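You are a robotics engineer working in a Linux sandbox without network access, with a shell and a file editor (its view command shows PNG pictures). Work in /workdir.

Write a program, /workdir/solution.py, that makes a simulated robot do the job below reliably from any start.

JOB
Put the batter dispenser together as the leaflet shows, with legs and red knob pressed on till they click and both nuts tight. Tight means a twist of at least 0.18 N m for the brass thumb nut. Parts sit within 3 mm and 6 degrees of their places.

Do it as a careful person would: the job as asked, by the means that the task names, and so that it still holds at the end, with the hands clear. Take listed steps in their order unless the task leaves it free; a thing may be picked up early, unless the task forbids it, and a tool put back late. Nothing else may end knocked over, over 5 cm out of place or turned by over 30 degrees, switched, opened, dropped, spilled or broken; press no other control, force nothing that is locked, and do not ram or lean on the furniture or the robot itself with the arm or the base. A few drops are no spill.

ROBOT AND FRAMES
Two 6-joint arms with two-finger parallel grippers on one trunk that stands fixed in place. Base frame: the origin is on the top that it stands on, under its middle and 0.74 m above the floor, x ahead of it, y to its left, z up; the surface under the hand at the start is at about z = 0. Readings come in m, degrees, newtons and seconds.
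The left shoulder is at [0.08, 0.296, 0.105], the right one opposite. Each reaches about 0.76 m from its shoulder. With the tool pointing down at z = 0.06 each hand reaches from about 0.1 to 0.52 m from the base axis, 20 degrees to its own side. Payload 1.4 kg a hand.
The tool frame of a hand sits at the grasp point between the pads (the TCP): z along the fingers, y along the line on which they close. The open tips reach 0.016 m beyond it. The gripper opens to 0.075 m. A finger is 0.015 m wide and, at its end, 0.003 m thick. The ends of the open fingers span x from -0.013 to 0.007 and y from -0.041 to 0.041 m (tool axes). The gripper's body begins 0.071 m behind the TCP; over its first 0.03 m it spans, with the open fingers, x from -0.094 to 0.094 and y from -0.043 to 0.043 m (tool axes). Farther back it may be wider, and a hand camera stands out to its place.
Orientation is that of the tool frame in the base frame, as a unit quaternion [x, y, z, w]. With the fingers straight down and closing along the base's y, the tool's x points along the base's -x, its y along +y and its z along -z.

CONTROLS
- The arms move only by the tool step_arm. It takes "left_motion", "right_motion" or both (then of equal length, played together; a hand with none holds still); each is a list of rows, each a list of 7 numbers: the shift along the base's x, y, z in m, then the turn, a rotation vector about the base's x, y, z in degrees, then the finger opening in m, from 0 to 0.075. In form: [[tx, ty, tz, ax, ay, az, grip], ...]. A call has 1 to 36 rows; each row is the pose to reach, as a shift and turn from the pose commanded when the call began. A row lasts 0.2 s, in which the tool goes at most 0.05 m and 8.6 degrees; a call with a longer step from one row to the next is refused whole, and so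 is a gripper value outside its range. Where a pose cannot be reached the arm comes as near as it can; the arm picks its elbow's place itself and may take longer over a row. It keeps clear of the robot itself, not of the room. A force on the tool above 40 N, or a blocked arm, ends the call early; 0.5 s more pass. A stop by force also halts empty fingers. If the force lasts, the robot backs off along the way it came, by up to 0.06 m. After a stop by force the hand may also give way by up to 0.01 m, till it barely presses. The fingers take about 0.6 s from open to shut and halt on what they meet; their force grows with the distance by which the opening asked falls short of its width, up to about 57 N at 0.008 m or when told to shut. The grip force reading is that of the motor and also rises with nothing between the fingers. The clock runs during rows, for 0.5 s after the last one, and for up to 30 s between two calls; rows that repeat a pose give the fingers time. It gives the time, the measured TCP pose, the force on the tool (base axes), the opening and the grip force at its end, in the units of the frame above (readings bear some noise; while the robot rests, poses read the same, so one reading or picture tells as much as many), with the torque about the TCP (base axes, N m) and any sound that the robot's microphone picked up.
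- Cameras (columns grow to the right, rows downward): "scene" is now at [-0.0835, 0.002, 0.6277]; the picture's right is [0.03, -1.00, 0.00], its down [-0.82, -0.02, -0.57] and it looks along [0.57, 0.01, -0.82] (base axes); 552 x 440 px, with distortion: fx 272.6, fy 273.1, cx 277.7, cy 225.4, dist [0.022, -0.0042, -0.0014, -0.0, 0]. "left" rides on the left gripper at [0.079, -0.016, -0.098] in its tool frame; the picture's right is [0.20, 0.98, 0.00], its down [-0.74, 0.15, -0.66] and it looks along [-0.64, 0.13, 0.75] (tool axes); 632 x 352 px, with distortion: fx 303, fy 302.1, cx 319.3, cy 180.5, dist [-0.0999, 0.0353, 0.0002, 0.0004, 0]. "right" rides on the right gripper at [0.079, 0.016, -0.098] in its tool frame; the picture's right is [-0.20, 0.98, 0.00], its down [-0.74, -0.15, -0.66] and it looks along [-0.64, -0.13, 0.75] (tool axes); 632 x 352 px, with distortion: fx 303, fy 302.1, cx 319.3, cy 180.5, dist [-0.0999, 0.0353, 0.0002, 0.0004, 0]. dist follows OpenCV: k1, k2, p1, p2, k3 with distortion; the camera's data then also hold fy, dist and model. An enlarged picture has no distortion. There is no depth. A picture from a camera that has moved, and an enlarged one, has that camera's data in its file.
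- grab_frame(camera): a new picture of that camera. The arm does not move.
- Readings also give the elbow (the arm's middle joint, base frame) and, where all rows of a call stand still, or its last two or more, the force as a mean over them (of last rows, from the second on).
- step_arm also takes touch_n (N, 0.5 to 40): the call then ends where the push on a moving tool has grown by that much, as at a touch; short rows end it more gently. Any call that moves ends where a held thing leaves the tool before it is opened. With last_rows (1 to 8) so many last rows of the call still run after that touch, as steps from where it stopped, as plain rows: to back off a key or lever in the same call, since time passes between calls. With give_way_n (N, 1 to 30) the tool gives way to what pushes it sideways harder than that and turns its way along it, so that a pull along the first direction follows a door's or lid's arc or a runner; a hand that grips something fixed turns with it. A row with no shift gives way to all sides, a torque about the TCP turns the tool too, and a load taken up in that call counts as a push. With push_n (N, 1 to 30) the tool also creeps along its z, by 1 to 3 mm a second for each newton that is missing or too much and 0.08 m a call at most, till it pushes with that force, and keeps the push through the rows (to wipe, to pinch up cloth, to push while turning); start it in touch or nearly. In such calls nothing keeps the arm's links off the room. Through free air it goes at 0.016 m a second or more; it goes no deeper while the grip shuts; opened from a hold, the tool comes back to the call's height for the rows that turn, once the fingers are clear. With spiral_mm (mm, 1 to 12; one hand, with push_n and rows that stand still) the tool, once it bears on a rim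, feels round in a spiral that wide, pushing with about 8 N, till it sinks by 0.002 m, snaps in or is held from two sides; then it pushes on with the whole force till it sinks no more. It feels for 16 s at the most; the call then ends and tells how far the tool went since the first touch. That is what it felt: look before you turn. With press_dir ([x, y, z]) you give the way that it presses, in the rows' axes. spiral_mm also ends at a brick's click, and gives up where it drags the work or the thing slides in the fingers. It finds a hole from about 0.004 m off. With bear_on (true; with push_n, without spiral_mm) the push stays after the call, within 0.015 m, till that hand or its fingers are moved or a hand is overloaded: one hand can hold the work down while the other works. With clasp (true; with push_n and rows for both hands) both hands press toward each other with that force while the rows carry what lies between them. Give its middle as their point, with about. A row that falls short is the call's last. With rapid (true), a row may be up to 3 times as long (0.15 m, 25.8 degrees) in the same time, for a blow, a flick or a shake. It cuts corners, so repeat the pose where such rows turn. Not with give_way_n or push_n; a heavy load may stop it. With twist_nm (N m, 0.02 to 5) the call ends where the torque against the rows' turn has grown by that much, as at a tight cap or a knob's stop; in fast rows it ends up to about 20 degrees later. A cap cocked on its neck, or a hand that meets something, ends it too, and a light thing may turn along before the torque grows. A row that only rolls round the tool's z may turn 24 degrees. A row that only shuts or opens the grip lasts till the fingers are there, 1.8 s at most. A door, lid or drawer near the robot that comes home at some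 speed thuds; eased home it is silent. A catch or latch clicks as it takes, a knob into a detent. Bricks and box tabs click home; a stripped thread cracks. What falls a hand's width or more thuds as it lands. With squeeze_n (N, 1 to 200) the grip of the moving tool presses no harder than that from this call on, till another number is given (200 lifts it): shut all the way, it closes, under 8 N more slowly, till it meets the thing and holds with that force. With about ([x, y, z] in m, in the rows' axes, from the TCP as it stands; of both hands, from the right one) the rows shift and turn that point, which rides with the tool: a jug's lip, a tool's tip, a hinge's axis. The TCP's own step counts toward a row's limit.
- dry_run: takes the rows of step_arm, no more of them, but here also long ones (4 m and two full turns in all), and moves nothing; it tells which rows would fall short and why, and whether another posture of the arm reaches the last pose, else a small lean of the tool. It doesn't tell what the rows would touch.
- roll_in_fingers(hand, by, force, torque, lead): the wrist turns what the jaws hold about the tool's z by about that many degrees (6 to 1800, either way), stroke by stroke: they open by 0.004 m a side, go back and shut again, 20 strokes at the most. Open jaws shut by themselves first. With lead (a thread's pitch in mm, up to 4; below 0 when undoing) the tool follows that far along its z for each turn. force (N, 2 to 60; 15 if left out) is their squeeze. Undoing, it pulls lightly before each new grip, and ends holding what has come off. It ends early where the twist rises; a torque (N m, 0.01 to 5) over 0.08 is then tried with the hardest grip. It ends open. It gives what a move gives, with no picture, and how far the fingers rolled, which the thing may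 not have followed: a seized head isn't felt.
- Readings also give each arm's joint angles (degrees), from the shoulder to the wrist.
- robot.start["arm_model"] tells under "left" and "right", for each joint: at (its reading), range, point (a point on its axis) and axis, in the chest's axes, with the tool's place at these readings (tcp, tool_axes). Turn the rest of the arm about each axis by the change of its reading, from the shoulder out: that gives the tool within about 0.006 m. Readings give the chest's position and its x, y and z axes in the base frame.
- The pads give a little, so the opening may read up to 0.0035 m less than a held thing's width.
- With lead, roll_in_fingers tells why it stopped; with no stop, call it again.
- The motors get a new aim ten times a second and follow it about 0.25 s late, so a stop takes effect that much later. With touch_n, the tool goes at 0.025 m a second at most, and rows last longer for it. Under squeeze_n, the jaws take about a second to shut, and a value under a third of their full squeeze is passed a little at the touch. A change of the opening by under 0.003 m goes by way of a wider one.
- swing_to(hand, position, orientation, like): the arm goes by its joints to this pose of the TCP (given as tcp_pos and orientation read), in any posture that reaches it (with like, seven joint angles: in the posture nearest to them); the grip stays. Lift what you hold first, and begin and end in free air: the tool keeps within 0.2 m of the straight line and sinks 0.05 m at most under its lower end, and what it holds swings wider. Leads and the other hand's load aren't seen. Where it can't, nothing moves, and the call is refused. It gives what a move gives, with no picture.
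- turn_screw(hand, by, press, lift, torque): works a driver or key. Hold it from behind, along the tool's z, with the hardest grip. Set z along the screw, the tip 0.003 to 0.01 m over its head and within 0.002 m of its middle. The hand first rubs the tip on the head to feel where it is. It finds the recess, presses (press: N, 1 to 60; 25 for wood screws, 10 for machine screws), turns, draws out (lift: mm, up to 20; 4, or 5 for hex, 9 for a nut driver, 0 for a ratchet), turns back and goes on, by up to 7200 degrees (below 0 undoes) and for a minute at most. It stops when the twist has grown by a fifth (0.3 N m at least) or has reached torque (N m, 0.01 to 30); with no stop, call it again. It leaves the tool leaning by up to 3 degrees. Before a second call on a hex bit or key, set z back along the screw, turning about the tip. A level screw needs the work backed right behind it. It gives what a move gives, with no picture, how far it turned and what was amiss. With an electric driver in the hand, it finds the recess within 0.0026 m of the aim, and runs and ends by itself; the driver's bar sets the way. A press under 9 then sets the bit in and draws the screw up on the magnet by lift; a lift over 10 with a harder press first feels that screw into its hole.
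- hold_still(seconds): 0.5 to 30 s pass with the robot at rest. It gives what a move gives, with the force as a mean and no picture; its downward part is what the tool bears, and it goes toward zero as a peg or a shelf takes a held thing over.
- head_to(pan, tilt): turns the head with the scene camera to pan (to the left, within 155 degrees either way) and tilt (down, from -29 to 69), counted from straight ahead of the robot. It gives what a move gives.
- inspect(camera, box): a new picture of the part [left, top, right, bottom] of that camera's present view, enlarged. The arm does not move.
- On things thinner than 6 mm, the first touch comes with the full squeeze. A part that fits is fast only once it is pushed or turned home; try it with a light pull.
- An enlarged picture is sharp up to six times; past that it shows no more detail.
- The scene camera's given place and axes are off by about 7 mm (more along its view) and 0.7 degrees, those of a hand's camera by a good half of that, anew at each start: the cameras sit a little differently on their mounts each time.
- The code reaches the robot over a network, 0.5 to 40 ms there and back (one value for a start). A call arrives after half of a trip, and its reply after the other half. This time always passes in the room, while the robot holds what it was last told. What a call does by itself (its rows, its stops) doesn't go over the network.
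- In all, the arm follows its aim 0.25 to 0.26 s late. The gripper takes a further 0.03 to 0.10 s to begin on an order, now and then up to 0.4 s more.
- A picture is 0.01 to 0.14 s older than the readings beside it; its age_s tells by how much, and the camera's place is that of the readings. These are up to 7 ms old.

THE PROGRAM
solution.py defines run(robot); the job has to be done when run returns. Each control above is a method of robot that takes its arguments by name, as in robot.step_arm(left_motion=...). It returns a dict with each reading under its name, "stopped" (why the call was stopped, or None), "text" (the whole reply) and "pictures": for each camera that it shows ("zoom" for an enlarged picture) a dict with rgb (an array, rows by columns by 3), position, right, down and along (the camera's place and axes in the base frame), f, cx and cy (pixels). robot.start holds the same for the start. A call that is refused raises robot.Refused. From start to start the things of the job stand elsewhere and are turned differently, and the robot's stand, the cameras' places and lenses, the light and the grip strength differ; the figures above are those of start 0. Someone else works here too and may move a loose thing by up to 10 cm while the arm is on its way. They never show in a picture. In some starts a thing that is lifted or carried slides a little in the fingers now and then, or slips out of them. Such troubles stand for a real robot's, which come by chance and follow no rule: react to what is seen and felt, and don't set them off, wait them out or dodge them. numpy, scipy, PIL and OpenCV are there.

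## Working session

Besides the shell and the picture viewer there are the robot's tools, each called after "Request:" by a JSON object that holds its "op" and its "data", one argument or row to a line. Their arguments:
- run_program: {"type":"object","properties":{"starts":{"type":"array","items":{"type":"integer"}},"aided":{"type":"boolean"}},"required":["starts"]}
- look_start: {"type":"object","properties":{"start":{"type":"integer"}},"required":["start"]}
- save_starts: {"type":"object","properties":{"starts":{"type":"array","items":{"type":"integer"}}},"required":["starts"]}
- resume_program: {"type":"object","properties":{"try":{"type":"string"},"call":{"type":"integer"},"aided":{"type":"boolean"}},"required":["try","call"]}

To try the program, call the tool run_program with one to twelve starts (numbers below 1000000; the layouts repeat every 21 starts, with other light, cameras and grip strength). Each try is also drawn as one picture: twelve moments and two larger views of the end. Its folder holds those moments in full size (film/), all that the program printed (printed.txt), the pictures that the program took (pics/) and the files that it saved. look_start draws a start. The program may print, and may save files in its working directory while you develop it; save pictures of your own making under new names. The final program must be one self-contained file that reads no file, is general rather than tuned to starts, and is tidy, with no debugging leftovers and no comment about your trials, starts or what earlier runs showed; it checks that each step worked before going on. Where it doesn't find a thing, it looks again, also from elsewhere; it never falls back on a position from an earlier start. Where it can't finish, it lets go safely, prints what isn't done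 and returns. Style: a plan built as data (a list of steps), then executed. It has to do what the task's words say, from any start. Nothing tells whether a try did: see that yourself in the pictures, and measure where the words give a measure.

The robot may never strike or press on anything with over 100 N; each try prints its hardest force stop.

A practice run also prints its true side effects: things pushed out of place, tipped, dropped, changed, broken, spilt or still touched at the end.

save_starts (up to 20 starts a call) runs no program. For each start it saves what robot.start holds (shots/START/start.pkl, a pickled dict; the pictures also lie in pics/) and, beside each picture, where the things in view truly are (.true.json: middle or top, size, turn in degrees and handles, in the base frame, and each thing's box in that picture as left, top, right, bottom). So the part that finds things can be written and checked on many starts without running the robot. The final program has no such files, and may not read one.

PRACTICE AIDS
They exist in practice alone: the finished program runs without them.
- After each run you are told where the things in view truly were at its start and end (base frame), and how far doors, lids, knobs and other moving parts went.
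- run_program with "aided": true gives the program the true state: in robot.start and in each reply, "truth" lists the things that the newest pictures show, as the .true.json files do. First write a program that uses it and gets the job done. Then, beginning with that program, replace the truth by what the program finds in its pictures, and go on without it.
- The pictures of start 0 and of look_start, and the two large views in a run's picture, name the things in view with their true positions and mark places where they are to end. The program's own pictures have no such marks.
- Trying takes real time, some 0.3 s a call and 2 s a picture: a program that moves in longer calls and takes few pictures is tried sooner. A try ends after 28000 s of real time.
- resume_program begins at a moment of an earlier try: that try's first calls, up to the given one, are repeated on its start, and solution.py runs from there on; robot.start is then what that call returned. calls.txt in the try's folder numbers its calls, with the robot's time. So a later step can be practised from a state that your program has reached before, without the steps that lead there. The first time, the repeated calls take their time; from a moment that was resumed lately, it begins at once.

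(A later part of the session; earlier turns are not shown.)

```bash
cd /workdir; ls; ls src; wc -l src/*.py; diff <(cat src_v2/*.py) <(cat src/*.py) | head -150
```

```text
__pycache__
build.py
dev
final_v1.py
final_v2.py
pics
runs
shots
solution.py
src
src_039
src_v1
src_v2
start0
tools
v
10_geometry.py
20_shapes.py
30_vision.py
40_robot.py
50_table.py
60_grasps.py
70_survey.py
75_calibrate.py
78_measure.py
80_skills.py
90_plan.py
   181 src/10_geometry.py
   258 src/20_shapes.py
   207 src/30_vision.py
   243 src/40_robot.py
   184 src/50_table.py
    91 src/60_grasps.py
   303 src/70_survey.py
    88 src/75_calibrate.py
    89 src/78_measure.py
   281 src/80_skills.py
   440 src/90_plan.py
  2365 total
1960a1961
> CENTRED = 2 * MM
2284a2286,2321
>     def strays(self, cameras):
>         """The level shifts that would bring the two nuts to their places over the base."""
>         table, base = self.table, self.table.all("base")[0]
>         looks = anchored(table, cameras, [base, *table.all("leg")], apply(base.T, 0.1 * UP), 0.28)
>         found = find_standing(table, table.all("funnel")[0], looks)
>         if found is None:
>             raise Setback("the funnel is not seen")
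>         top = found @ inv(places("funnel")[0])
>         return np.array([between(top @ T, base.T @ T)[:3] * [1, 1, 0] for T in places("nut")])
> 
>     def centre(self, what):
>         """The funnel has play in the ring. If that leaves a nut far from its place, it is moved by the knob."""
>         table, knob = self.table, self.table.all("knob")[0]
>         self.know()
>         hold = self.hold_for(knob, knob.T)
>         if not hold.arm:
>             raise Setback("no way to take the knob")
>         arm, grasp = hold.arm, pose(R=rz(hold.turns[0])) @ hold.grasp
>         table.park(self.rig.other(arm))
>         hover(table, arm, knob, grasp)
>         watcher = post_watcher(table, arm, knob.T[:3, 3] + 0.012 * UP, [arm.tool(), knob.T @ grasp])
>         cameras = [*watcher, arm, self.rig.head]
>         if norm(self.strays(cameras), axis=1).max() < CENTRED:
>             self.noted.add(what)
>             return
>         close_in(table, arm, knob, grasp)
>         try:
>             arm.jaws(0.0)
>             for _ in range(4):
>                 off = self.strays(cameras).mean(0)
>                 if norm(off) < 0.6 * MM:
>                     break
>                 arm.settle(pose(off) @ arm.tool(), 0.5 * MM)
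>         finally:
>             let_go(arm, "knob")
> 
2306a2344
>     Step("centre the funnel in the ring", Job.centre, "centred funnel", 1),
```

```bash
cd /workdir; cat build.py
```

```text
import glob,sys
core=''.join(open(f).read() for f in sorted(glob.glob('/workdir/src/*.py'))).rstrip()+'\n'
open('/workdir/dev/core.py','w').write(core)
if sys.argv[1:]==['final']: open('/workdir/solution.py','w').write(core)
elif len(sys.argv)>1:
    head="import sys; sys.path.insert(0,'/workdir/dev')\nimport core\nfrom core import *\n"
    open('/workdir/solution.py','w').write(head+''.join('\n\n'+open('/workdir/dev/'+a+'.py').read() for a in sys.argv[1:]))
```

```bash
cd /workdir; cp final_v2.py solution.py; cat src/70_survey.py
```

```text
# ---------------------------------------------------------------- finding things

# Colours as bounds on brightness, red over green and green over blue (logarithms, less the table's).
COLOURS = {
    "red": ((-9, 0.4, -9), (9, 9, 9)),
    "brass": ((-9, -0.05, 0.3), (9, 0.35, 9)),
    "teal": ((-9, -9, -9), (9, -0.4, 9)),
    "grey": ((-0.65, -0.3, -0.5), (9, -0.075, -0.1)),
    "steel": ((-9, -0.3, -0.6), (9, 0.1, -0.08)),
    "dark": ((-9, -0.3, -9), (-0.6, 0.2, 0.25)),
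}
# How a thing shows from above: a band of colour round a short line, at some height (millimetres).
# Then the turns to try in a close look, that look's width, and the least likeness that is worth one.
Mark = namedtuple("Mark", "colour height line inner outer turns width least", defaults=[0.22])
MARKS = {
    "base": Mark("grey", 10, 0, 0, 85, ROUND, 250),
    "block": Mark("red", 27, 0, 0, 9, ROUND, 360),
    "rest": Mark("teal", 25, 0, 0, 40, (0,), 260),
    "ring": Mark("dark", 8, 0, 52, 63, ROUND, 200),
    "cup": Mark("grey", 20, 0, 0, 28, (0,), 100),
    "bar": Mark("dark", 7, 62, 0, 10, (-7, 0, 7), 190),
    "nut": Mark("brass", 9, 0, 0, 12, (0,), 70),
    "knob": Mark("red", 14, 0, 0, 14, (0,), 70),
    "funnel": Mark("steel", 5, 0, 0, 60, ROUND, 320, 0.45),
}
CELL = 2.5 * MM
GRID = np.stack(np.meshgrid(np.arange(-0.04, 0.72, CELL), np.arange(-0.8, 0.8, CELL), indexing="ij"), axis=2)
LEGS_IN_BLOCK = [pose([x * MM, 0, 10 * MM]) for x in BLOCK_HOLES[:3]]
PLUNGER_IN_BLOCK = pose([BLOCK_HOLES[3] * MM, 0, 4 * MM])
COUNT = {"leg": 3, "nut": 2}
TOPPLING = ("nut", "bar")
LEANS = [rz(a) @ ry(tilt) for tilt, step in ((0, 360), (14, 60), (28, 30), (42, 20), (56, 15), (75, 20), (95, 20))
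         for a in range(0, 360, step)]
ON_TABLE = doubt((15, 15, 5), (0.5, 0.5, 8))
NOOKS = np.array(list(product(np.arange(0.02, 0.65, 0.025), np.arange(-0.7, 0.71, 0.025), [0.01])))
SEEN, FOUND = 0.36, 0.42


def from_above(view, height):
    """The view's colours on the level grid at a height; NaN where the view doesn't reach."""
    c = apply(inv(view.T), np.dstack([GRID, np.full(GRID.shape[:2], height)]))
    uv = np.where(c[..., 2:] > 0.02, view.pixel(c), -9).astype(np.float32)
    r, g, b = cv2.split(np.log(view.rgb.astype(np.float32) + 8))
    return cv2.remap(np.dstack([(r + g + b) / 3, r - g, g - b]), uv[..., 0], uv[..., 1], cv2.INTER_LINEAR,
                     borderValue=(np.nan,) * 3)


def bare_table(view, blockers):
    """The table's colour, from the free spots nearest to its middle; None if the view shows too few."""
    points = np.pad(GRID[::8, ::8].reshape(-1, 2), ((0, 0), (0, 1)), constant_values=MM)
    colours, away = from_above(view, 0)[::8, ::8].reshape(-1, 3), points - [0.32, 0, 0]
    free = ~np.isnan(colours[:, 0]) & (abs(away) < [0.3, 0.65, 1]).all(1)
    for s in blockers:
        free[free] = ~s.hides(points[free], view.T[:3, 3])
    nearest = np.argsort(norm(away[free], axis=1))[:free.sum() // 2]
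    return np.median(colours[free][nearest], axis=0) if len(nearest) > 15 else None


def likeness(view, mark, bare):
    """How much each cell of the grid looks like the middle of a mark, and at which turn."""
    colours = from_above(view, mark.height * MM) - bare
    low, high = COLOURS[mark.colour]
    mask = ((colours > low) & (colours < high)).all(2).astype(np.float32)
    ticks = np.arange(-50, 51) * CELL / MM
    turns, maps = range(0, 180, 10) if mark.line else (0,), []
    for turn in turns:
        x, y = np.moveaxis(np.stack(np.meshgrid(ticks, ticks, indexing="ij"), axis=2) @ rz(turn)[:2, :2], 2, 0)
        d = np.hypot((abs(x) - mark.line).clip(0), y)
        out = np.maximum(d - mark.outer, mark.inner - d)
        band, flank = out <= 0, (out > 5 + mark.outer / 6) & (out < 18 + mark.outer / 6)
        maps.append(cv2.filter2D(mask, -1, band / band.sum() - flank / flank.sum()))
    return np.max(maps, axis=0), np.array(turns)[np.argmax(maps, axis=0)]


def surroundings(view, bare):
    """How much of what lies round each cell of the grid is bare table."""
    return cv2.blur((abs(from_above(view, 0) - bare) < (0.45, 0.12, 0.15)).all(2).astype(np.float32), (81, 81))


def hidden(point, eye, blockers):
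    return any(s.hides(np.array([point]), eye)[0] for s in blockers)


def shown(view, points, blockers, far):
    """Which of the points lie in plain view, with some room round them, no farther off than `far`."""
    eye, c = view.T[:3, 3], apply(inv(view.T), points)
    uv = view.pixel(c)
    plain = (c[:, 2] > 0.02) & (norm(c, axis=1) < far) & (uv > 20).all(1) & (uv < view.size - 20).all(1)
    for s, turn in product(blockers, (0, 120, 240)):
        plain[plain] = ~s.hides(points[plain] + 0.012 * rz(turn)[0], eye)
    return plain


def find_turned(view, solids, guesses, cover, reach, blockers):
    """Finds something that may be turned any way: first its place, then, from there, its turn again.
    Returns None if it is not there, or too much of it is hidden to tell."""
    sight = view.locate(solids, guesses, cover, reach, blockers, tries=5)
    if len(guesses) == len(ROUND) and sight.score > 0.25:
        sight = view.best_turn(solids, sight, cover, blockers)
    shown, whole = (len(view.outline(solids, sight.T, b).point) for b in (blockers, ()))
    return sight if sight.score > FOUND and shown > 0.45 * whole else None


def find_lying(view, part, T, cover, reach, blockers):
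    """Tries each way in which a part may lie near pose T; returns the likeliest kind and its sight."""
    kinds = [part] + [kind for kind in FALLEN if kind.startswith(part)]
    sights = {kind: find_turned(view, SHAPES[kind], turned(T, ROUND if "rim" in kind else MARKS[part].turns), cover,
                                reach, blockers) for kind in kinds}
    return max(sights.items(), key=lambda item: item[1].score + 0.04 * (item[0] == part) if item[1] else 0)


def find_leaning(view, point, blockers):
    """Finds the funnel near the line of sight to a point, however it leans and whatever it lies on:
    first its round body, then the turn of its handle. Returns its pose, or None."""
    middle, coarse = pose(0.07 * UP), view.shrunk(2)
    solids = moved(SHAPES["funnel"], inv(middle))
    body, cover = solids[:1], doubt(10, 6)

    def grounded(T):
        lowest = ((body[0].p - [0, middle[2, 3]]) @ [-norm(T[:2, 2]), T[2, 2]]).min()
        return pose(view.floor(T, -lowest)[:3, 3], T[:3, :3])

    def best(picture, starts, reaches, count):
        sights = [picture.refine(body, T, T, cover, blockers, reaches, 3) for T in starts]
        return sorted(sights, key=lambda s: -picture.evidence(body, s.T, blockers))[:count]

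    guesses = [grounded(pose(point, R)) for R in LEANS]
    starts = [grounded(T) for guess in guesses for T, _ in coarse.places(body, [guess], 0.05, blockers, 1)]
    rough = best(coarse, starts, (7, 5, 3), 8)
    fine = best(view, [T for s in rough for T in view.depths(s.T, 0.02)[:2]], (6, 4, 3, 2), 2)
    sights = [view.best_turn(solids, s, doubt(5, 3), blockers) for s in fine]
    sight = max(sights, key=lambda s: view.evidence(solids, s.T, blockers), default=None)
    if sight is None or sight.score < FOUND:
        return None
    return max(sight.T, grounded(sight.T), key=lambda T: T[2, 3]) @ inv(middle)


class Survey:
    """Keeps the table's list of things up to date."""

    def __init__(self, table):
        self.table, self.head = table, table.rig.head

    def missing(self, kinds):
        return [kind for kind in kinds if sum(t.sure for t in self.table.all(kind)) < COUNT.get(kind, 1)]

    def glance(self):
        self.sweep(self.head, self.head.turn(0))

    def update(self, wanted):
        """Looks over the table, and with the hands' cameras too while some of the wanted things are missing."""
        table = self.table
        ready = [arm for arm in table.rig.arms if arm.records]
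        for arm in ready:
            if self.missing(wanted):
                self.sweep(arm, arm.whole())
        if ready and not self.missing(wanted):
            return
        for arm in table.rig.arms:
            table.park(arm)
        nooks = unseen = NOOKS[gaps(np.pad(NOOKS, ((0, 0), (0, 1))), table.blockers(self.head)) > 0.015]
        for pan in (0, 35, -35):
            view = self.head.turn(pan)
            self.sweep(self.head, view)
            if not self.missing([*MARKS, *wanted]):
                return
            unseen = unseen[~shown(view, unseen, table.blockers(self.head), 1.2)]
        for points, arm in product((unseen, nooks), ready[::-1]):
            self.search(arm, points[points[:, 1] * arm.side > -0.05], wanted)

    def search(self, arm, points, wanted):
        """Takes a hand's camera round until it has seen the points of the table, the largest patches first."""
        table = self.table
        while len(points) and self.missing(wanted):
            apart = norm(points[:, None] - points, axis=2)
            i = (apart < 0.12).sum(1).argmax()
            point, points = points[i], points[apart[i] > 0.04]
            found = viewpoints(arm, point, (0, 40, -40, 80, -80, 120, -120), (0, 35, -35), (0.4, 0.3, 0.23))
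            q = next((q for q in found if has_view(table, arm, q, point)), None)
            if q is not None:
                table.go(arm, q)
                view = arm.whole()
                self.sweep(arm, view)
                points = points[~shown(view, points, table.blockers(arm), 0.55)]
        table.park(arm)

    def sweep(self, camera, view):
        """Notes which things have left their places in this view, and looks for those that are missing."""
        table = self.table
        bare = bare_table(view, table.blockers(camera))
        for kind, mark in MARKS.items():
            standing = [t for t in table.all(kind, False) if t.sure and all(t is not a.held for a in table.rig.arms)]
            if bare is None or not (standing and camera is self.head or self.missing([kind])):
                continue
            like, turns = likeness(view, mark, bare)
            for thing in standing if camera is self.head else ():
                self.confirm(view, thing, like)
            blockers = table.blockers(camera, table.all(RIDES_ON.get(kind)))
            likely = (like > mark.least) & (surroundings(view, bare) > 0.15)
            peaks = np.argwhere(likely & (like >= cv2.dilate(like, np.ones((13, 13), np.uint8))))
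            spots = [(np.r_[GRID[i, j], mark.height * MM], turns[i, j])
                     for i, j in sorted(peaks, key=lambda p: -like[p[0], p[1]])[:40]]
            for point, turn in [s for s in spots if not hidden(s[0], view.T[:3, 3], blockers)][:6]:
                if self.missing([kind]) and all(norm(t.T[:2, 3] - point[:2]) > 0.02 for t in table.all(kind) if t.sure):
                    self.examine(camera, kind, point, turn)

    def confirm(self, view, thing, like):
        """Notes that a loose thing has gone if its mark is plainly missing from its place."""
        table = self.table
        group = table.group(thing)
        unmarked = thing.kind == "funnel" or thing.kind == "block" and not any(t.kind == "plunger" for t in group)
        if unmarked or thing.T[2, 3] > 0.005:
            return
        point = (thing.T @ PLUNGER_IN_BLOCK if thing.kind == "block" else thing.T)[:3, 3] + 0.02 * UP
        uv = view.pixel(apply(inv(view.T), point))
        blockers = table.blockers(self.head, group)
        sides = [point + MARKS[thing.part].outer * MM * rz(a)[0] for a in (0, 90, 180, 270)]
        if (uv < 10).any() or (uv > view.size - 10).any() or any(hidden(p, view.T[:3, 3], blockers) for p in sides):
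            return
        near = norm(GRID - point[:2], axis=2) < (0.06 if thing.kind == "rest" else 0.012)
        if near.any() and like[near].max() < 0.2:
            table.miss(thing)

    def examine(self, camera, kind, point, turn):
        """Takes a close look at a spot and lists the thing if it is there."""
        if kind == "funnel":
            return self.find_dropped_funnel(camera, point)
        table, mark = self.table, MARKS[kind]
        view = camera.look(point, mark.width * MM)
        gone = sorted((t for t in table.all(kind) if not t.sure), key=lambda t: norm(t.T[:3, 3] - point))
        group = table.group(gone[0]) if gone else [Thing(kind, pose(), kind == "base")]
        thing, origin = group[0], pose([-BLOCK_HOLES[3] * MM * (kind == "block"), 0, 0])
        solids = [s.moved(inv(thing.T)) for t in group if t.kind != "funnel" or t.fitted for s in t.solids()]
        laden = kind == "rest" and (len(group) > 1 or not table.all("funnel"))
        if kind == "block" and not gone:
            solids += moved(SHAPES["plunger"], PLUNGER_IN_BLOCK)
        elif laden:
            solids += SHAPES["funnel"][:1]
        start, blockers = pose(point * [1, 1, 0], rz(turn)), table.blockers(camera)
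        reach = 0.012 + mark.outer * MM * (1 if kind == "rest" else 0.15)
        if gone and kind in TOPPLING:
            thing.kind, sight = find_lying(view, kind, start, ON_TABLE, reach, blockers)
        else:
            sight = find_turned(view, moved(solids, origin), turned(start, mark.turns), ON_TABLE, reach, blockers)
        if not sight:
            return
        move = view.floor(sight.T) @ origin @ inv(thing.T)
        for t in group:
            t.T, t.sure, t.strayed = move @ t.T, True, bool(gone)
        if not gone:
            table.things.append(thing)
        if kind == "base" and not gone:
            self.level_head(view, sight, thing.T)
        elif kind == "block" and not gone:
            table.things += [Thing("plunger", thing.T @ PLUNGER_IN_BLOCK)]
            table.things += [Thing("leg", thing.T @ T) for T in LEGS_IN_BLOCK]
            self.find_leaflet()
        elif laden and not self.find_funnel(camera, thing):
            table.miss(thing)
        elif kind == "rest" and self.missing(["funnel"]):
            self.find_funnel(camera, thing)

    def level_head(self, view, sight, T):
        """Corrects the scene camera's pose so that the base stands level on the table."""
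        cover = carried(doubt((5, 5, 7), 0.5), inv(sight.T) @ view.T)
        free = doubt((100, 100, 0.3), (0.05, 0.05, 10))
        gain = cover @ np.linalg.inv(cover + free + np.linalg.inv(sight.info) * 4)
        step = sight.T @ twist(gain @ untwist(inv(sight.T) @ T)) @ inv(sight.T)
        self.head.error = inv(self.head.given) @ step @ view.T
        self.table.all("base")[0].T = pose((step @ sight.T)[:3, 3] * [1, 1, 0], T[:3, :3])

    def find_funnel(self, camera, rest):
        """Finds which way the funnel is turned on its rest; tells whether it is there."""
        table = self.table
        view = camera.look(rest.T[:3, 3] + 0.09 * UP, 0.3)
        cover = doubt(5, (1, 1, 8))
        blockers = table.blockers(camera, table.all("funnel"))
        sight = find_turned(view, SHAPES["funnel"], turned(rest.T, ROUND), cover, 0.006, blockers)
        if sight:
            table.things = [t for t in table.things if t.kind != "funnel"]
            table.things.append(Thing("funnel", pose(rest.T[:3, 3], rz(heading(sight.T[:3, 0])))))
        return bool(sight)

    def find_dropped_funnel(self, camera, point):
        """Looks for a missing funnel at a spot, if it can have rolled there."""
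        for funnel in self.table.all("funnel", False):
            if norm(funnel.T[:2, 3] - point[:2]) < 0.4:
                view = camera.look(point, MARKS["funnel"].width * MM)
                T = find_leaning(view, point, self.table.blockers(camera))
                if T is not None:
                    funnel.T, funnel.sure = T, True

    def find_leaflet(self):
        """The leaflet stands somewhere behind the block, facing the robot."""
        table = self.table
        behind = table.all("block")[0].T[:3, 3] + [0.18, 0.07, 0]
        view = self.head.look(behind + 0.1 * UP, 0.8)
        guesses = [pose(behind + [0, y, 0], rz(-90 + turn)) for y in (-0.1, 0, 0.1) for turn in (-5, 0, 5)]
        sight = view.locate(SHAPES["leaflet"], guesses, doubt((60, 60, 5), (0.5, 0.5, 5)), 0.07, tries=6)
        if sight.score > SEEN:
            table.things = [t for t in table.things if t.kind != "leaflet"] + [Thing("leaflet", view.floor(sight.T))]
```

```bash
cd /workdir; cat src/90_plan.py
```

```text
# ---------------------------------------------------------------- the job

# Where the parts belong, in the base's frame (millimetres, and a turn).
PLACES = {
    "base": [(0, 0, 0, 0)], "cup": [(0, 0, 10.4, 0)], "leg": [(*s, 12, 0) for s in SOCKETS],
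    "ring": [(0, 0, 129.3, 0)], "funnel": [(0, 0, 66.3, 0)], "plunger": [(0, 0, 71.6, 0)],
    "bar": [(0, 0, 181.3, 90)], "nut": [(*s, 191.4 + THREAD / MM, 0) for s in STUDS], "knob": [(0, 0, 209.6, 0)],
}
# How a part is set in: what it sits on, the heights over its place at which it meets that and from
# which it is lowered, the things to aim by, the width and height of the view that shows them, how
# many millimetres beyond its place the soft arm aims, push by push, and whether it clicks.
Seat = namedtuple("Seat", "on entries drop anchors width lift pushes clicks")
LIGHT, FIRM = (2, 8), (3, 10)
SEATS = {
    "cup": Seat("base", (0.005,), 0.03, ("base",), 0.17, 0.005, LIGHT, False),
    "leg": Seat("base", (0.012,), 0.038, ("base", "cup"), 0.15, 0.022, FIRM, True),
    "ring": Seat("base", (0.012,), 0.035, ("base", "cup", "leg"), 0.24, -0.018, LIGHT, False),
    "funnel": Seat("ring", (0.015,), 0.085, ("ring",), 0.22, 0.085, LIGHT, False),
    "plunger": Seat("funnel", (0.018,), 0.125, ("funnel",), 0.2, 0.11, LIGHT, False),
    "bar": Seat("funnel", (0.038, 0.023), 0.056, ("funnel", "plunger"), 0.17, 0.018, LIGHT, False),
    "nut": Seat("funnel", (0.0057,), 0.026, ("funnel", "plunger", "bar"), 0.1, -0.002, (1,), False),
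    "knob": Seat("plunger", (0.01,), 0.03, ("funnel", "plunger", "bar", "nut"), 0.14, 0.0, FIRM, True),
}
STANDS = {
    "funnel": Seat("rest", (0.015,), 0.09, ("rest",), 0.22, 0.085, LIGHT, False),
    "leg": Seat("block", (0.012,), 0.038, ("block",), 0.25, 0.012, LIGHT, False),
    "plunger": Seat("block", (0.018,), 0.042, ("block",), 0.25, 0.018, LIGHT, False),
}
# Poses on a stand in which a part can be left for a while; small parts can be gripped more aslant from there.
PERCHES = {"funnel": turned(pose(), range(0, 360, 15)), "leg": LEGS_IN_BLOCK, "plunger": [PLUNGER_IN_BLOCK],
           **dict.fromkeys(("nut", "knob"), [pose([x, 0, 0.022]) for x in (-0.048, 0, 0.048)])}
FREE_SPOTS = list(product(np.arange(0.14, 0.56, 0.05), np.arange(-0.24, 0.25, 0.06)))
MEETINGS = [pose(p, rz(yaw)) for p in product((0.24, 0.32, 0.4), (-0.16, -0.08, 0, 0.08, 0.16), (0.13, 0.19, 0.25))
            for yaw in (70, 90, 110)]
GOOD_HOLD = 0.3
CENTRED = 2 * MM


def places(kind):
    return [pose(np.array(p[:3]) * MM, rz(p[3])) for p in PLACES[kind]]


def upright(T):
    return pose(T[:3, 3], rz(heading(T[:3, 0])))


class Job:
    def __init__(self, robot):
        self.rig = Rig(robot)
        self.table = Table(self.rig)
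        self.survey = Survey(self.table)
        self.noted = set()

    def count(self, what):
        """How many there are by now of what a step of the plan brings about."""
        if what == "calibrated arm":
            return sum(bool(arm.records) for arm in self.rig.arms)
        if what == "tight nut":
            return sum(nut.tight for nut in self.table.all("nut", True))
        return len(self.table.all(what, True)) + (what in self.noted)

    def holder(self):
        return next((arm for arm in self.rig.arms if arm.held), None)

    def know(self, *kinds):
        """Makes sure that the base and a loose thing of each of the kinds are where the table has them."""
        def lacking():
            return self.survey.missing(["base"]) + [k for k in kinds if not self.loose(k)]

        for arm in self.rig.arms:
            arm.local = pose()
        self.survey.glance()
        if lacking():
            self.survey.update(["base", *kinds])
        if lacking():
            raise Setback(f"can't find the {lacking()[0]}")

    def loose(self, kind):
        return [t for t in self.table.all(kind, False) if t.sure]

    def goals(self, kind):
        """The places that are still open for a part; of a leg's, the one farthest from the block."""
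        table, on = self.table, SEATS[kind].on
        under = table.all(on, True)[0].T @ inv(places(on)[0])
        goals = [upright(under @ T) for T in places(kind)]
        goals = [g for g in goals if all(norm(g[:3, 3] - t.T[:3, 3]) > 0.03 for t in table.all(kind, True))]
        if kind == "leg":
            start = shoulder(np.sign(table.all("block")[0].T[1, 3]))
            return [max(goals, key=lambda g: norm(g[:3, 3] - start))]
        return goals

    def built(self):
        """The dispenser as it will stand, up to the plunger."""
        base = self.table.all("base")[0].T
        return [Thing(kind, base @ T, True) for kind in ("leg", "ring", "funnel", "plunger") for T in places(kind)]

    def roomy(self, thing, poses, others):
        """The poses, at most 30, in which a part has most room."""
        points = np.array([apply(T, skin(thing.kind)) for T in poses])
        room = gaps(np.pad(points, ((0, 0), (0, 0), (0, 1))), others + FEET).min(1)
        order = np.argsort(-room - self.table.random.uniform(0, 0.01, len(room)))
        return [poses[i] for i in order if room[i] > 0.02][:30]

    def spots(self, thing):
        """Poses in which a part can be left for a while, on the table and on its stand."""
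        table, found = self.table, []
        if thing.kind not in STANDS:
            yaws = (0,) if thing.kind in ROUND_PARTS else (0, 45, 90, 135)
            others = table.solids([thing]) + [s for t in self.built() for s in t.solids()]
            found += self.roomy(thing, [pose([x, y, 0], rz(yaw)) for x, y in FREE_SPOTS for yaw in yaws], others)
        for stand in table.all(RIDES_ON.get(thing.kind, "block")) if thing.kind in PERCHES else ():
            found += self.roomy(thing, [stand.T @ T for T in PERCHES[thing.kind]], table.solids([thing, stand]))
        return found

    @contextmanager
    def foreseeing(self):
        """For the time being, the table holds the dispenser as it will stand."""
        now, built = self.table.things, self.built()
        self.table.things = [t for t in now if all(t.kind != part.kind for part in built)] + built
        try:
            yield
        finally:
            self.table.things = now

    def hold_for(self, thing, start, goal=None, drop=None):
        sites = [Site(start, HANDLING[thing.kind].lift)]
        if goal is not None:
            sites.append(Site(goal, drop or SEATS[thing.kind].drop))
        return best_hold(self.table, thing, sites, self.rig.arms)

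    def choose(self, kind):
        """The part, hold and goal that serve best for the next part of a kind."""
        options = [(thing, self.hold_for(thing, thing.T, goal), goal)
                   for goal in self.goals(kind) for thing in self.loose(kind)]
        return max(options, key=lambda o: o[1].merit)

    def reachable(self, arm, poses, drop):
        """The one of some poses, turned as suits best, to which the part can be taken as it is held."""
        turns = HANDLING[arm.held.kind].turns
        merits = np.array([rate(self.table, arm, arm.held, Site(T, drop), [inv(arm.grip)], turns)[0] for T in poses])
        if len(poses) and merits.max() > 0:
            i, j = np.unravel_index(merits.argmax(), merits.shape)
            return poses[i] @ pose(R=rz(turns[j]))
        return None

    def fetch(self, thing, hold):
        table, arm = self.table, hold.arm
        grasp = pose(R=rz(hold.turns[0])) @ hold.grasp
        table.park(self.rig.other(arm))
        hover(table, arm, thing, grasp)
        self.survey.glance()
        close_in(table, arm, thing, grasp)
        grip(table, arm, thing, grasp)
        arm.shift(raised(arm.tool(), HANDLING[thing.kind].lift + 0.006))

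    def views(self, cameras, goal, seat):
        anchors = [t for kind in seat.anchors for t in self.table.all(kind, kind not in RIDES_ON.values())]
        return anchored(self.table, cameras, anchors, goal[:3, 3] + UP * seat.lift, seat.width)

    def watch(self, arm, goal, seat, poses):
        """Posts the other arm beside a goal; returns a function that takes anchored views of the goal."""
        watcher = post_watcher(self.table, arm, goal[:3, 3] + UP * (seat.lift + 0.006), poses)
        return lambda: self.views([*watcher, arm, self.rig.head], goal, seat)

    def set_in(self, arm, goal, seat):
        """Carries the held part to its goal, sets it in by sight, and measures where it has come to rest."""
        table, thing, end = self.table, arm.held, goal @ inv(arm.grip)
        table.reach(arm, raised(end, seat.drop))
        look = self.watch(arm, goal, seat, [arm.tool(), end, end @ BACK_OFF])
        try:
            for _ in range(4):
                if insert(table, arm, goal, seat, look):
                    break
                withdraw(arm, goal, seat.entries[0] + 0.016)
            else:
                raise Setback(f"the {thing.kind} doesn't go home")
        except Setback:
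            withdraw(arm, goal, seat.drop)
            raise
        release(arm)
        thing.T, thing.fitted = goal, seat is SEATS[thing.kind]
        found = goal if seat.clicks else find_standing(table, thing, look())
        if found is None:
            thing.fitted = thing.sure = False
            raise Setback(f"the {thing.kind} has not stayed in its place")
        if misplaced(found, goal, 1.5):
            thing.T, thing.fitted = found, False
            raise Setback(f"the {thing.kind} doesn't sit right")
        if thing.kind in ("cup", "ring", "funnel"):
            thing.T = found

    def set_aside(self, arm, spots=None):
        """Leaves the held part on its stand or on the table."""
        thing, stand = arm.held, STANDS.get(arm.held.kind)
        if stand:
            self.know(stand.on)
        spot = self.reachable(arm, spots or self.spots(thing), stand.drop if stand else 0.025)
        if spot is None:
            raise Setback(f"no room to put the {thing.kind} down")
        if stand:
            self.set_in(arm, spot, stand)
            self.table.miss(thing)
        else:
            self.table.reach(arm, raised(spot, 0.025) @ inv(arm.grip))
            lay_down(arm, spot)

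    def put_by(self, thing, onward):
        """Moves a part to a spot that suits what comes next, as rated by `onward`; tells whether there is one."""
        lift, options = HANDLING[thing.kind].lift, []
        for spot in self.spots(thing):
            merit = onward(spot)
            if merit > 0:
                hold = self.hold_for(thing, thing.T, spot, lift)
                options.append((min(hold.merit, merit), hold, spot))
                if options[-1][0] > 0.6:
                    break
        merit, hold, spot = max(options, key=lambda o: o[0], default=(0, None, None))
        if merit > 0:
            self.fetch(thing, hold)
            if thing.kind in STANDS:
                spot = min(self.spots(thing), key=lambda T: norm(T - spot), default=spot)
            self.set_aside(hold.arm, [spot])
        return merit > 0

    def turn_over(self, thing):
        """Gives a fallen part a quarter turn toward standing upright."""
        hold = self.hold_for(thing, thing.T)
        if not hold.arm:
            raise Setback(f"no way to take the {thing.kind}")
        self.fetch(thing, hold)
        spots = [T for spot in self.spots(thing)[:10] for T in turned(spot, range(0, 360, 45))]
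        self.set_aside(hold.arm, [T @ FALLEN[thing.kind].tipped for T in spots])
        thing.sure = False

    def hand_over(self, bar, goal):
        """Gets the bar into a hand that leans farther than it could over the table, by way of the other hand."""
        table, end = self.table, Site(goal, SEATS["bar"].drop)
        taker = best_hold(table, bar, [end], self.rig.arms, TAKING).arm or self.rig.arms[0]
        giver = self.rig.other(taker)

        def giving(*poses):
            return best_hold(table, bar, [Site(T, 0.02) for T in poses], [giver], GIVING)

        def taking(T):
            return best_hold(table, bar, [Site(T, 0.02), end], [taker], TAKING)

        meeting = max(self.roomy(bar, MEETINGS, table.solids([bar])),
                      key=lambda T: min(giving(T).merit, taking(T).merit))
        if taking(meeting).arm and giving(bar.T, meeting).merit < GOOD_HOLD:
            self.put_by(bar, lambda T: giving(T, meeting).merit)
        hold = giving(bar.T, meeting)
        if not hold.arm or not taking(meeting).arm:
            raise Setback("no way to carry the bar")
        self.fetch(bar, hold)
        table.reach(giver, meeting @ pose(R=rz(hold.turns[1])) @ hold.grasp)
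        hold = taking(giver.tool() @ giver.grip)
        if not hold.arm:
            raise Setback("no way to take the bar over")
        take_over(table, giver, hold)
        table.park(giver)

    def recover(self):
        """After a setback, notes what has left the fingers and frees an arm that has fallen short."""
        for arm in self.rig.arms:
            if arm.held and not holds(arm, arm.held.kind):
                self.table.lose(arm)
            if arm.balked:
                with suppress(*TROUBLE):
                    arm.retreat()

    def give_up(self):
        """Puts down what is held and takes the hands away, as far as that can be done."""
        for way in (self.set_aside, self.set_aside, lambda arm: lay_down(arm, None)):
            with suppress(*TROUBLE):
                self.recover()
                if self.holder():
                    way(self.holder())
        for arm in self.rig.arms:
            with suppress(*TROUBLE):
                self.table.park(arm)

    # ---- the steps of the plan

    def get_ready(self, _):
        if not self.table.things:
            for arm in self.rig.arms:
                rise(arm)
        self.survey.update(["base"])
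        self.know()
        for arm in self.rig.arms:
            if not arm.records:
                calibrate(self.table, arm)

    def make_room(self, what):
        """Moves small parts that could not be taken up once the dispenser stands beside them."""
        if self.holder():
            self.set_aside(self.holder())
        for kind in ("bar", "nut", "knob"):
            self.know()
            if self.survey.missing([kind]):
                self.survey.update([kind])
            for thing in self.loose(kind):
                def later(T):
                    with self.foreseeing():
                        return self.hold_for(thing, T).merit

                if later(thing.T) < min(0.8, self.hold_for(thing, thing.T).merit - 0.2):
                    self.put_by(thing, later)
        self.noted.add(what)

    def fit(self, kind):
        """Fetches a part, by way of a spot where it is gripped anew if need be, and sets it in."""
        if not self.holder():
            self.know(kind)
            for thing in self.loose(kind):
                if thing.kind in FALLEN:
                    return self.turn_over(thing)
            thing, hold, goal = self.choose(kind)
            if hold.merit < GOOD_HOLD and self.put_by(thing, lambda T: self.hold_for(thing, T, goal).merit):
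                self.know(kind)
                thing, hold, goal = self.choose(kind)
            if hold.merit < GOOD_HOLD and kind == "bar":
                self.hand_over(thing, goal)
            elif hold.arm:
                self.fetch(thing, hold)
            else:
                raise Setback(f"no way to carry the {kind}")
        arm = self.holder()
        self.know()
        goal = self.reachable(arm, self.goals(kind), SEATS[kind].drop) if arm.held.kind == kind else None
        if goal is None:
            self.set_aside(arm)
            raise Setback(f"the {kind} has to be gripped anew")
        self.set_in(arm, goal, SEATS[kind])

    def tighten(self, _):
        """Screws down the nut that sits loose on its stud, and checks that it has come down on the bar."""
        table = self.table
        self.know()
        nut = next(t for t in table.all("nut", True) if not t.tight)
        nut.T, top = pose(nut.T[:3, 3]), table.all("bar")[0].T[2, 3] + 0.01
        arm, grasp, swing = widest_swing(table, nut, pose(np.r_[nut.T[:2, 3], top]))
        table.park(self.rig.other(arm))
        hover(table, arm, nut, grasp)
        if find_standing(table, nut, self.views([arm, self.rig.head], nut.T, SEATS["nut"])) is None:
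            nut.fitted = nut.sure = False
            raise Setback("the nut has left its stud")
        close_in(table, arm, nut, grasp)
        try:
            screw_down(table, arm, nut, grasp, swing)
        finally:
            let_go(arm, "nut")
        seated = pose(np.r_[nut.T[:2, 3], top])
        nut.T = raised(seated, 1.5 * MM)
        found = find_standing(table, nut, self.watch(arm, nut.T, SEATS["nut"], [arm.tool()])())
        if found is None or misplaced(found, seated, 0.8):
            nut.T[2, 3] = (nut.T if found is None else found)[2, 3]
            raise Setback("the nut has not come down on the bar")
        nut.T, nut.tight = seated, True

    def strays(self, cameras):
        """The level shifts that would bring the two nuts to their places over the base."""
        table, base = self.table, self.table.all("base")[0]
        looks = anchored(table, cameras, [base, *table.all("leg")], apply(base.T, 0.1 * UP), 0.28)
        found = find_standing(table, table.all("funnel")[0], looks)
        if found is None:
            raise Setback("the funnel is not seen")
        top = found @ inv(places("funnel")[0])
        return np.array([between(top @ T, base.T @ T)[:3] * [1, 1, 0] for T in places("nut")])

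    def centre(self, what):
        """The funnel has play in the ring. If that leaves a nut far from its place, it is moved by the knob."""
        table, knob = self.table, self.table.all("knob")[0]
        self.know()
        hold = self.hold_for(knob, knob.T)
        if not hold.arm:
            raise Setback("no way to take the knob")
        arm, grasp = hold.arm, pose(R=rz(hold.turns[0])) @ hold.grasp
        table.park(self.rig.other(arm))
        hover(table, arm, knob, grasp)
        watcher = post_watcher(table, arm, knob.T[:3, 3] + 0.012 * UP, [arm.tool(), knob.T @ grasp])
        cameras = [*watcher, arm, self.rig.head]
        if norm(self.strays(cameras), axis=1).max() < CENTRED:
            self.noted.add(what)
            return
        close_in(table, arm, knob, grasp)
        try:
            arm.jaws(0.0)
            for _ in range(4):
                off = self.strays(cameras).mean(0)
                if norm(off) < 0.6 * MM:
                    break
                arm.settle(pose(off) @ arm.tool(), 0.5 * MM)
        finally:
            let_go(arm, "knob")

    def stand_back(self, what):
        for arm in self.rig.arms:
            self.table.park(arm)
        self.noted.add(what)


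# A step is done once there are `count` of `what`.
Step = namedtuple("Step", "title action what count")
PLAN = [
    Step("find the base and calibrate the arms", Job.get_ready, "calibrated arm", 2),
    Step("set the cup into its seat", Job.fit, "cup", 1),
    Step("clear the room round the base", Job.make_room, "room", 1),
    *[Step(f"press in leg {n}", Job.fit, "leg", n) for n in (1, 2, 3)],
    Step("lay the ring on the legs", Job.fit, "ring", 1),
    Step("hang the funnel in the ring", Job.fit, "funnel", 1),
    Step("stand the plunger in the funnel", Job.fit, "plunger", 1),
    Step("lay the bar over plunger and studs", Job.fit, "bar", 1),
    Step("set nut 1 on its stud", Job.fit, "nut", 1),
    Step("tighten nut 1", Job.tighten, "tight nut", 1),
    Step("set nut 2 on its stud", Job.fit, "nut", 2),
    Step("tighten nut 2", Job.tighten, "tight nut", 2),
    Step("press on the knob", Job.fit, "knob", 1),
    Step("centre the funnel in the ring", Job.centre, "centred funnel", 1),
    Step("take the hands away", Job.stand_back, "hands clear", 1),
]
ATTEMPTS = 10


def run(robot):
    """Takes the first step that is not done, again and again; after a setback it looks and tries anew."""
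    job, attempts = Job(robot), Counter()
    while left := [step for step in PLAN if job.count(step.what) < step.count]:
        step = left[0]
        attempts[step] += 1
        if attempts[step] > ATTEMPTS:
            job.give_up()
            print("Not done:", "; ".join(step.title for step in left))
            return
        try:
            step.action(job, step.what)
        except TROUBLE as setback:
            print(f"{step.title}: {setback}")
            job.recover()
    print("The dispenser is assembled.")
```

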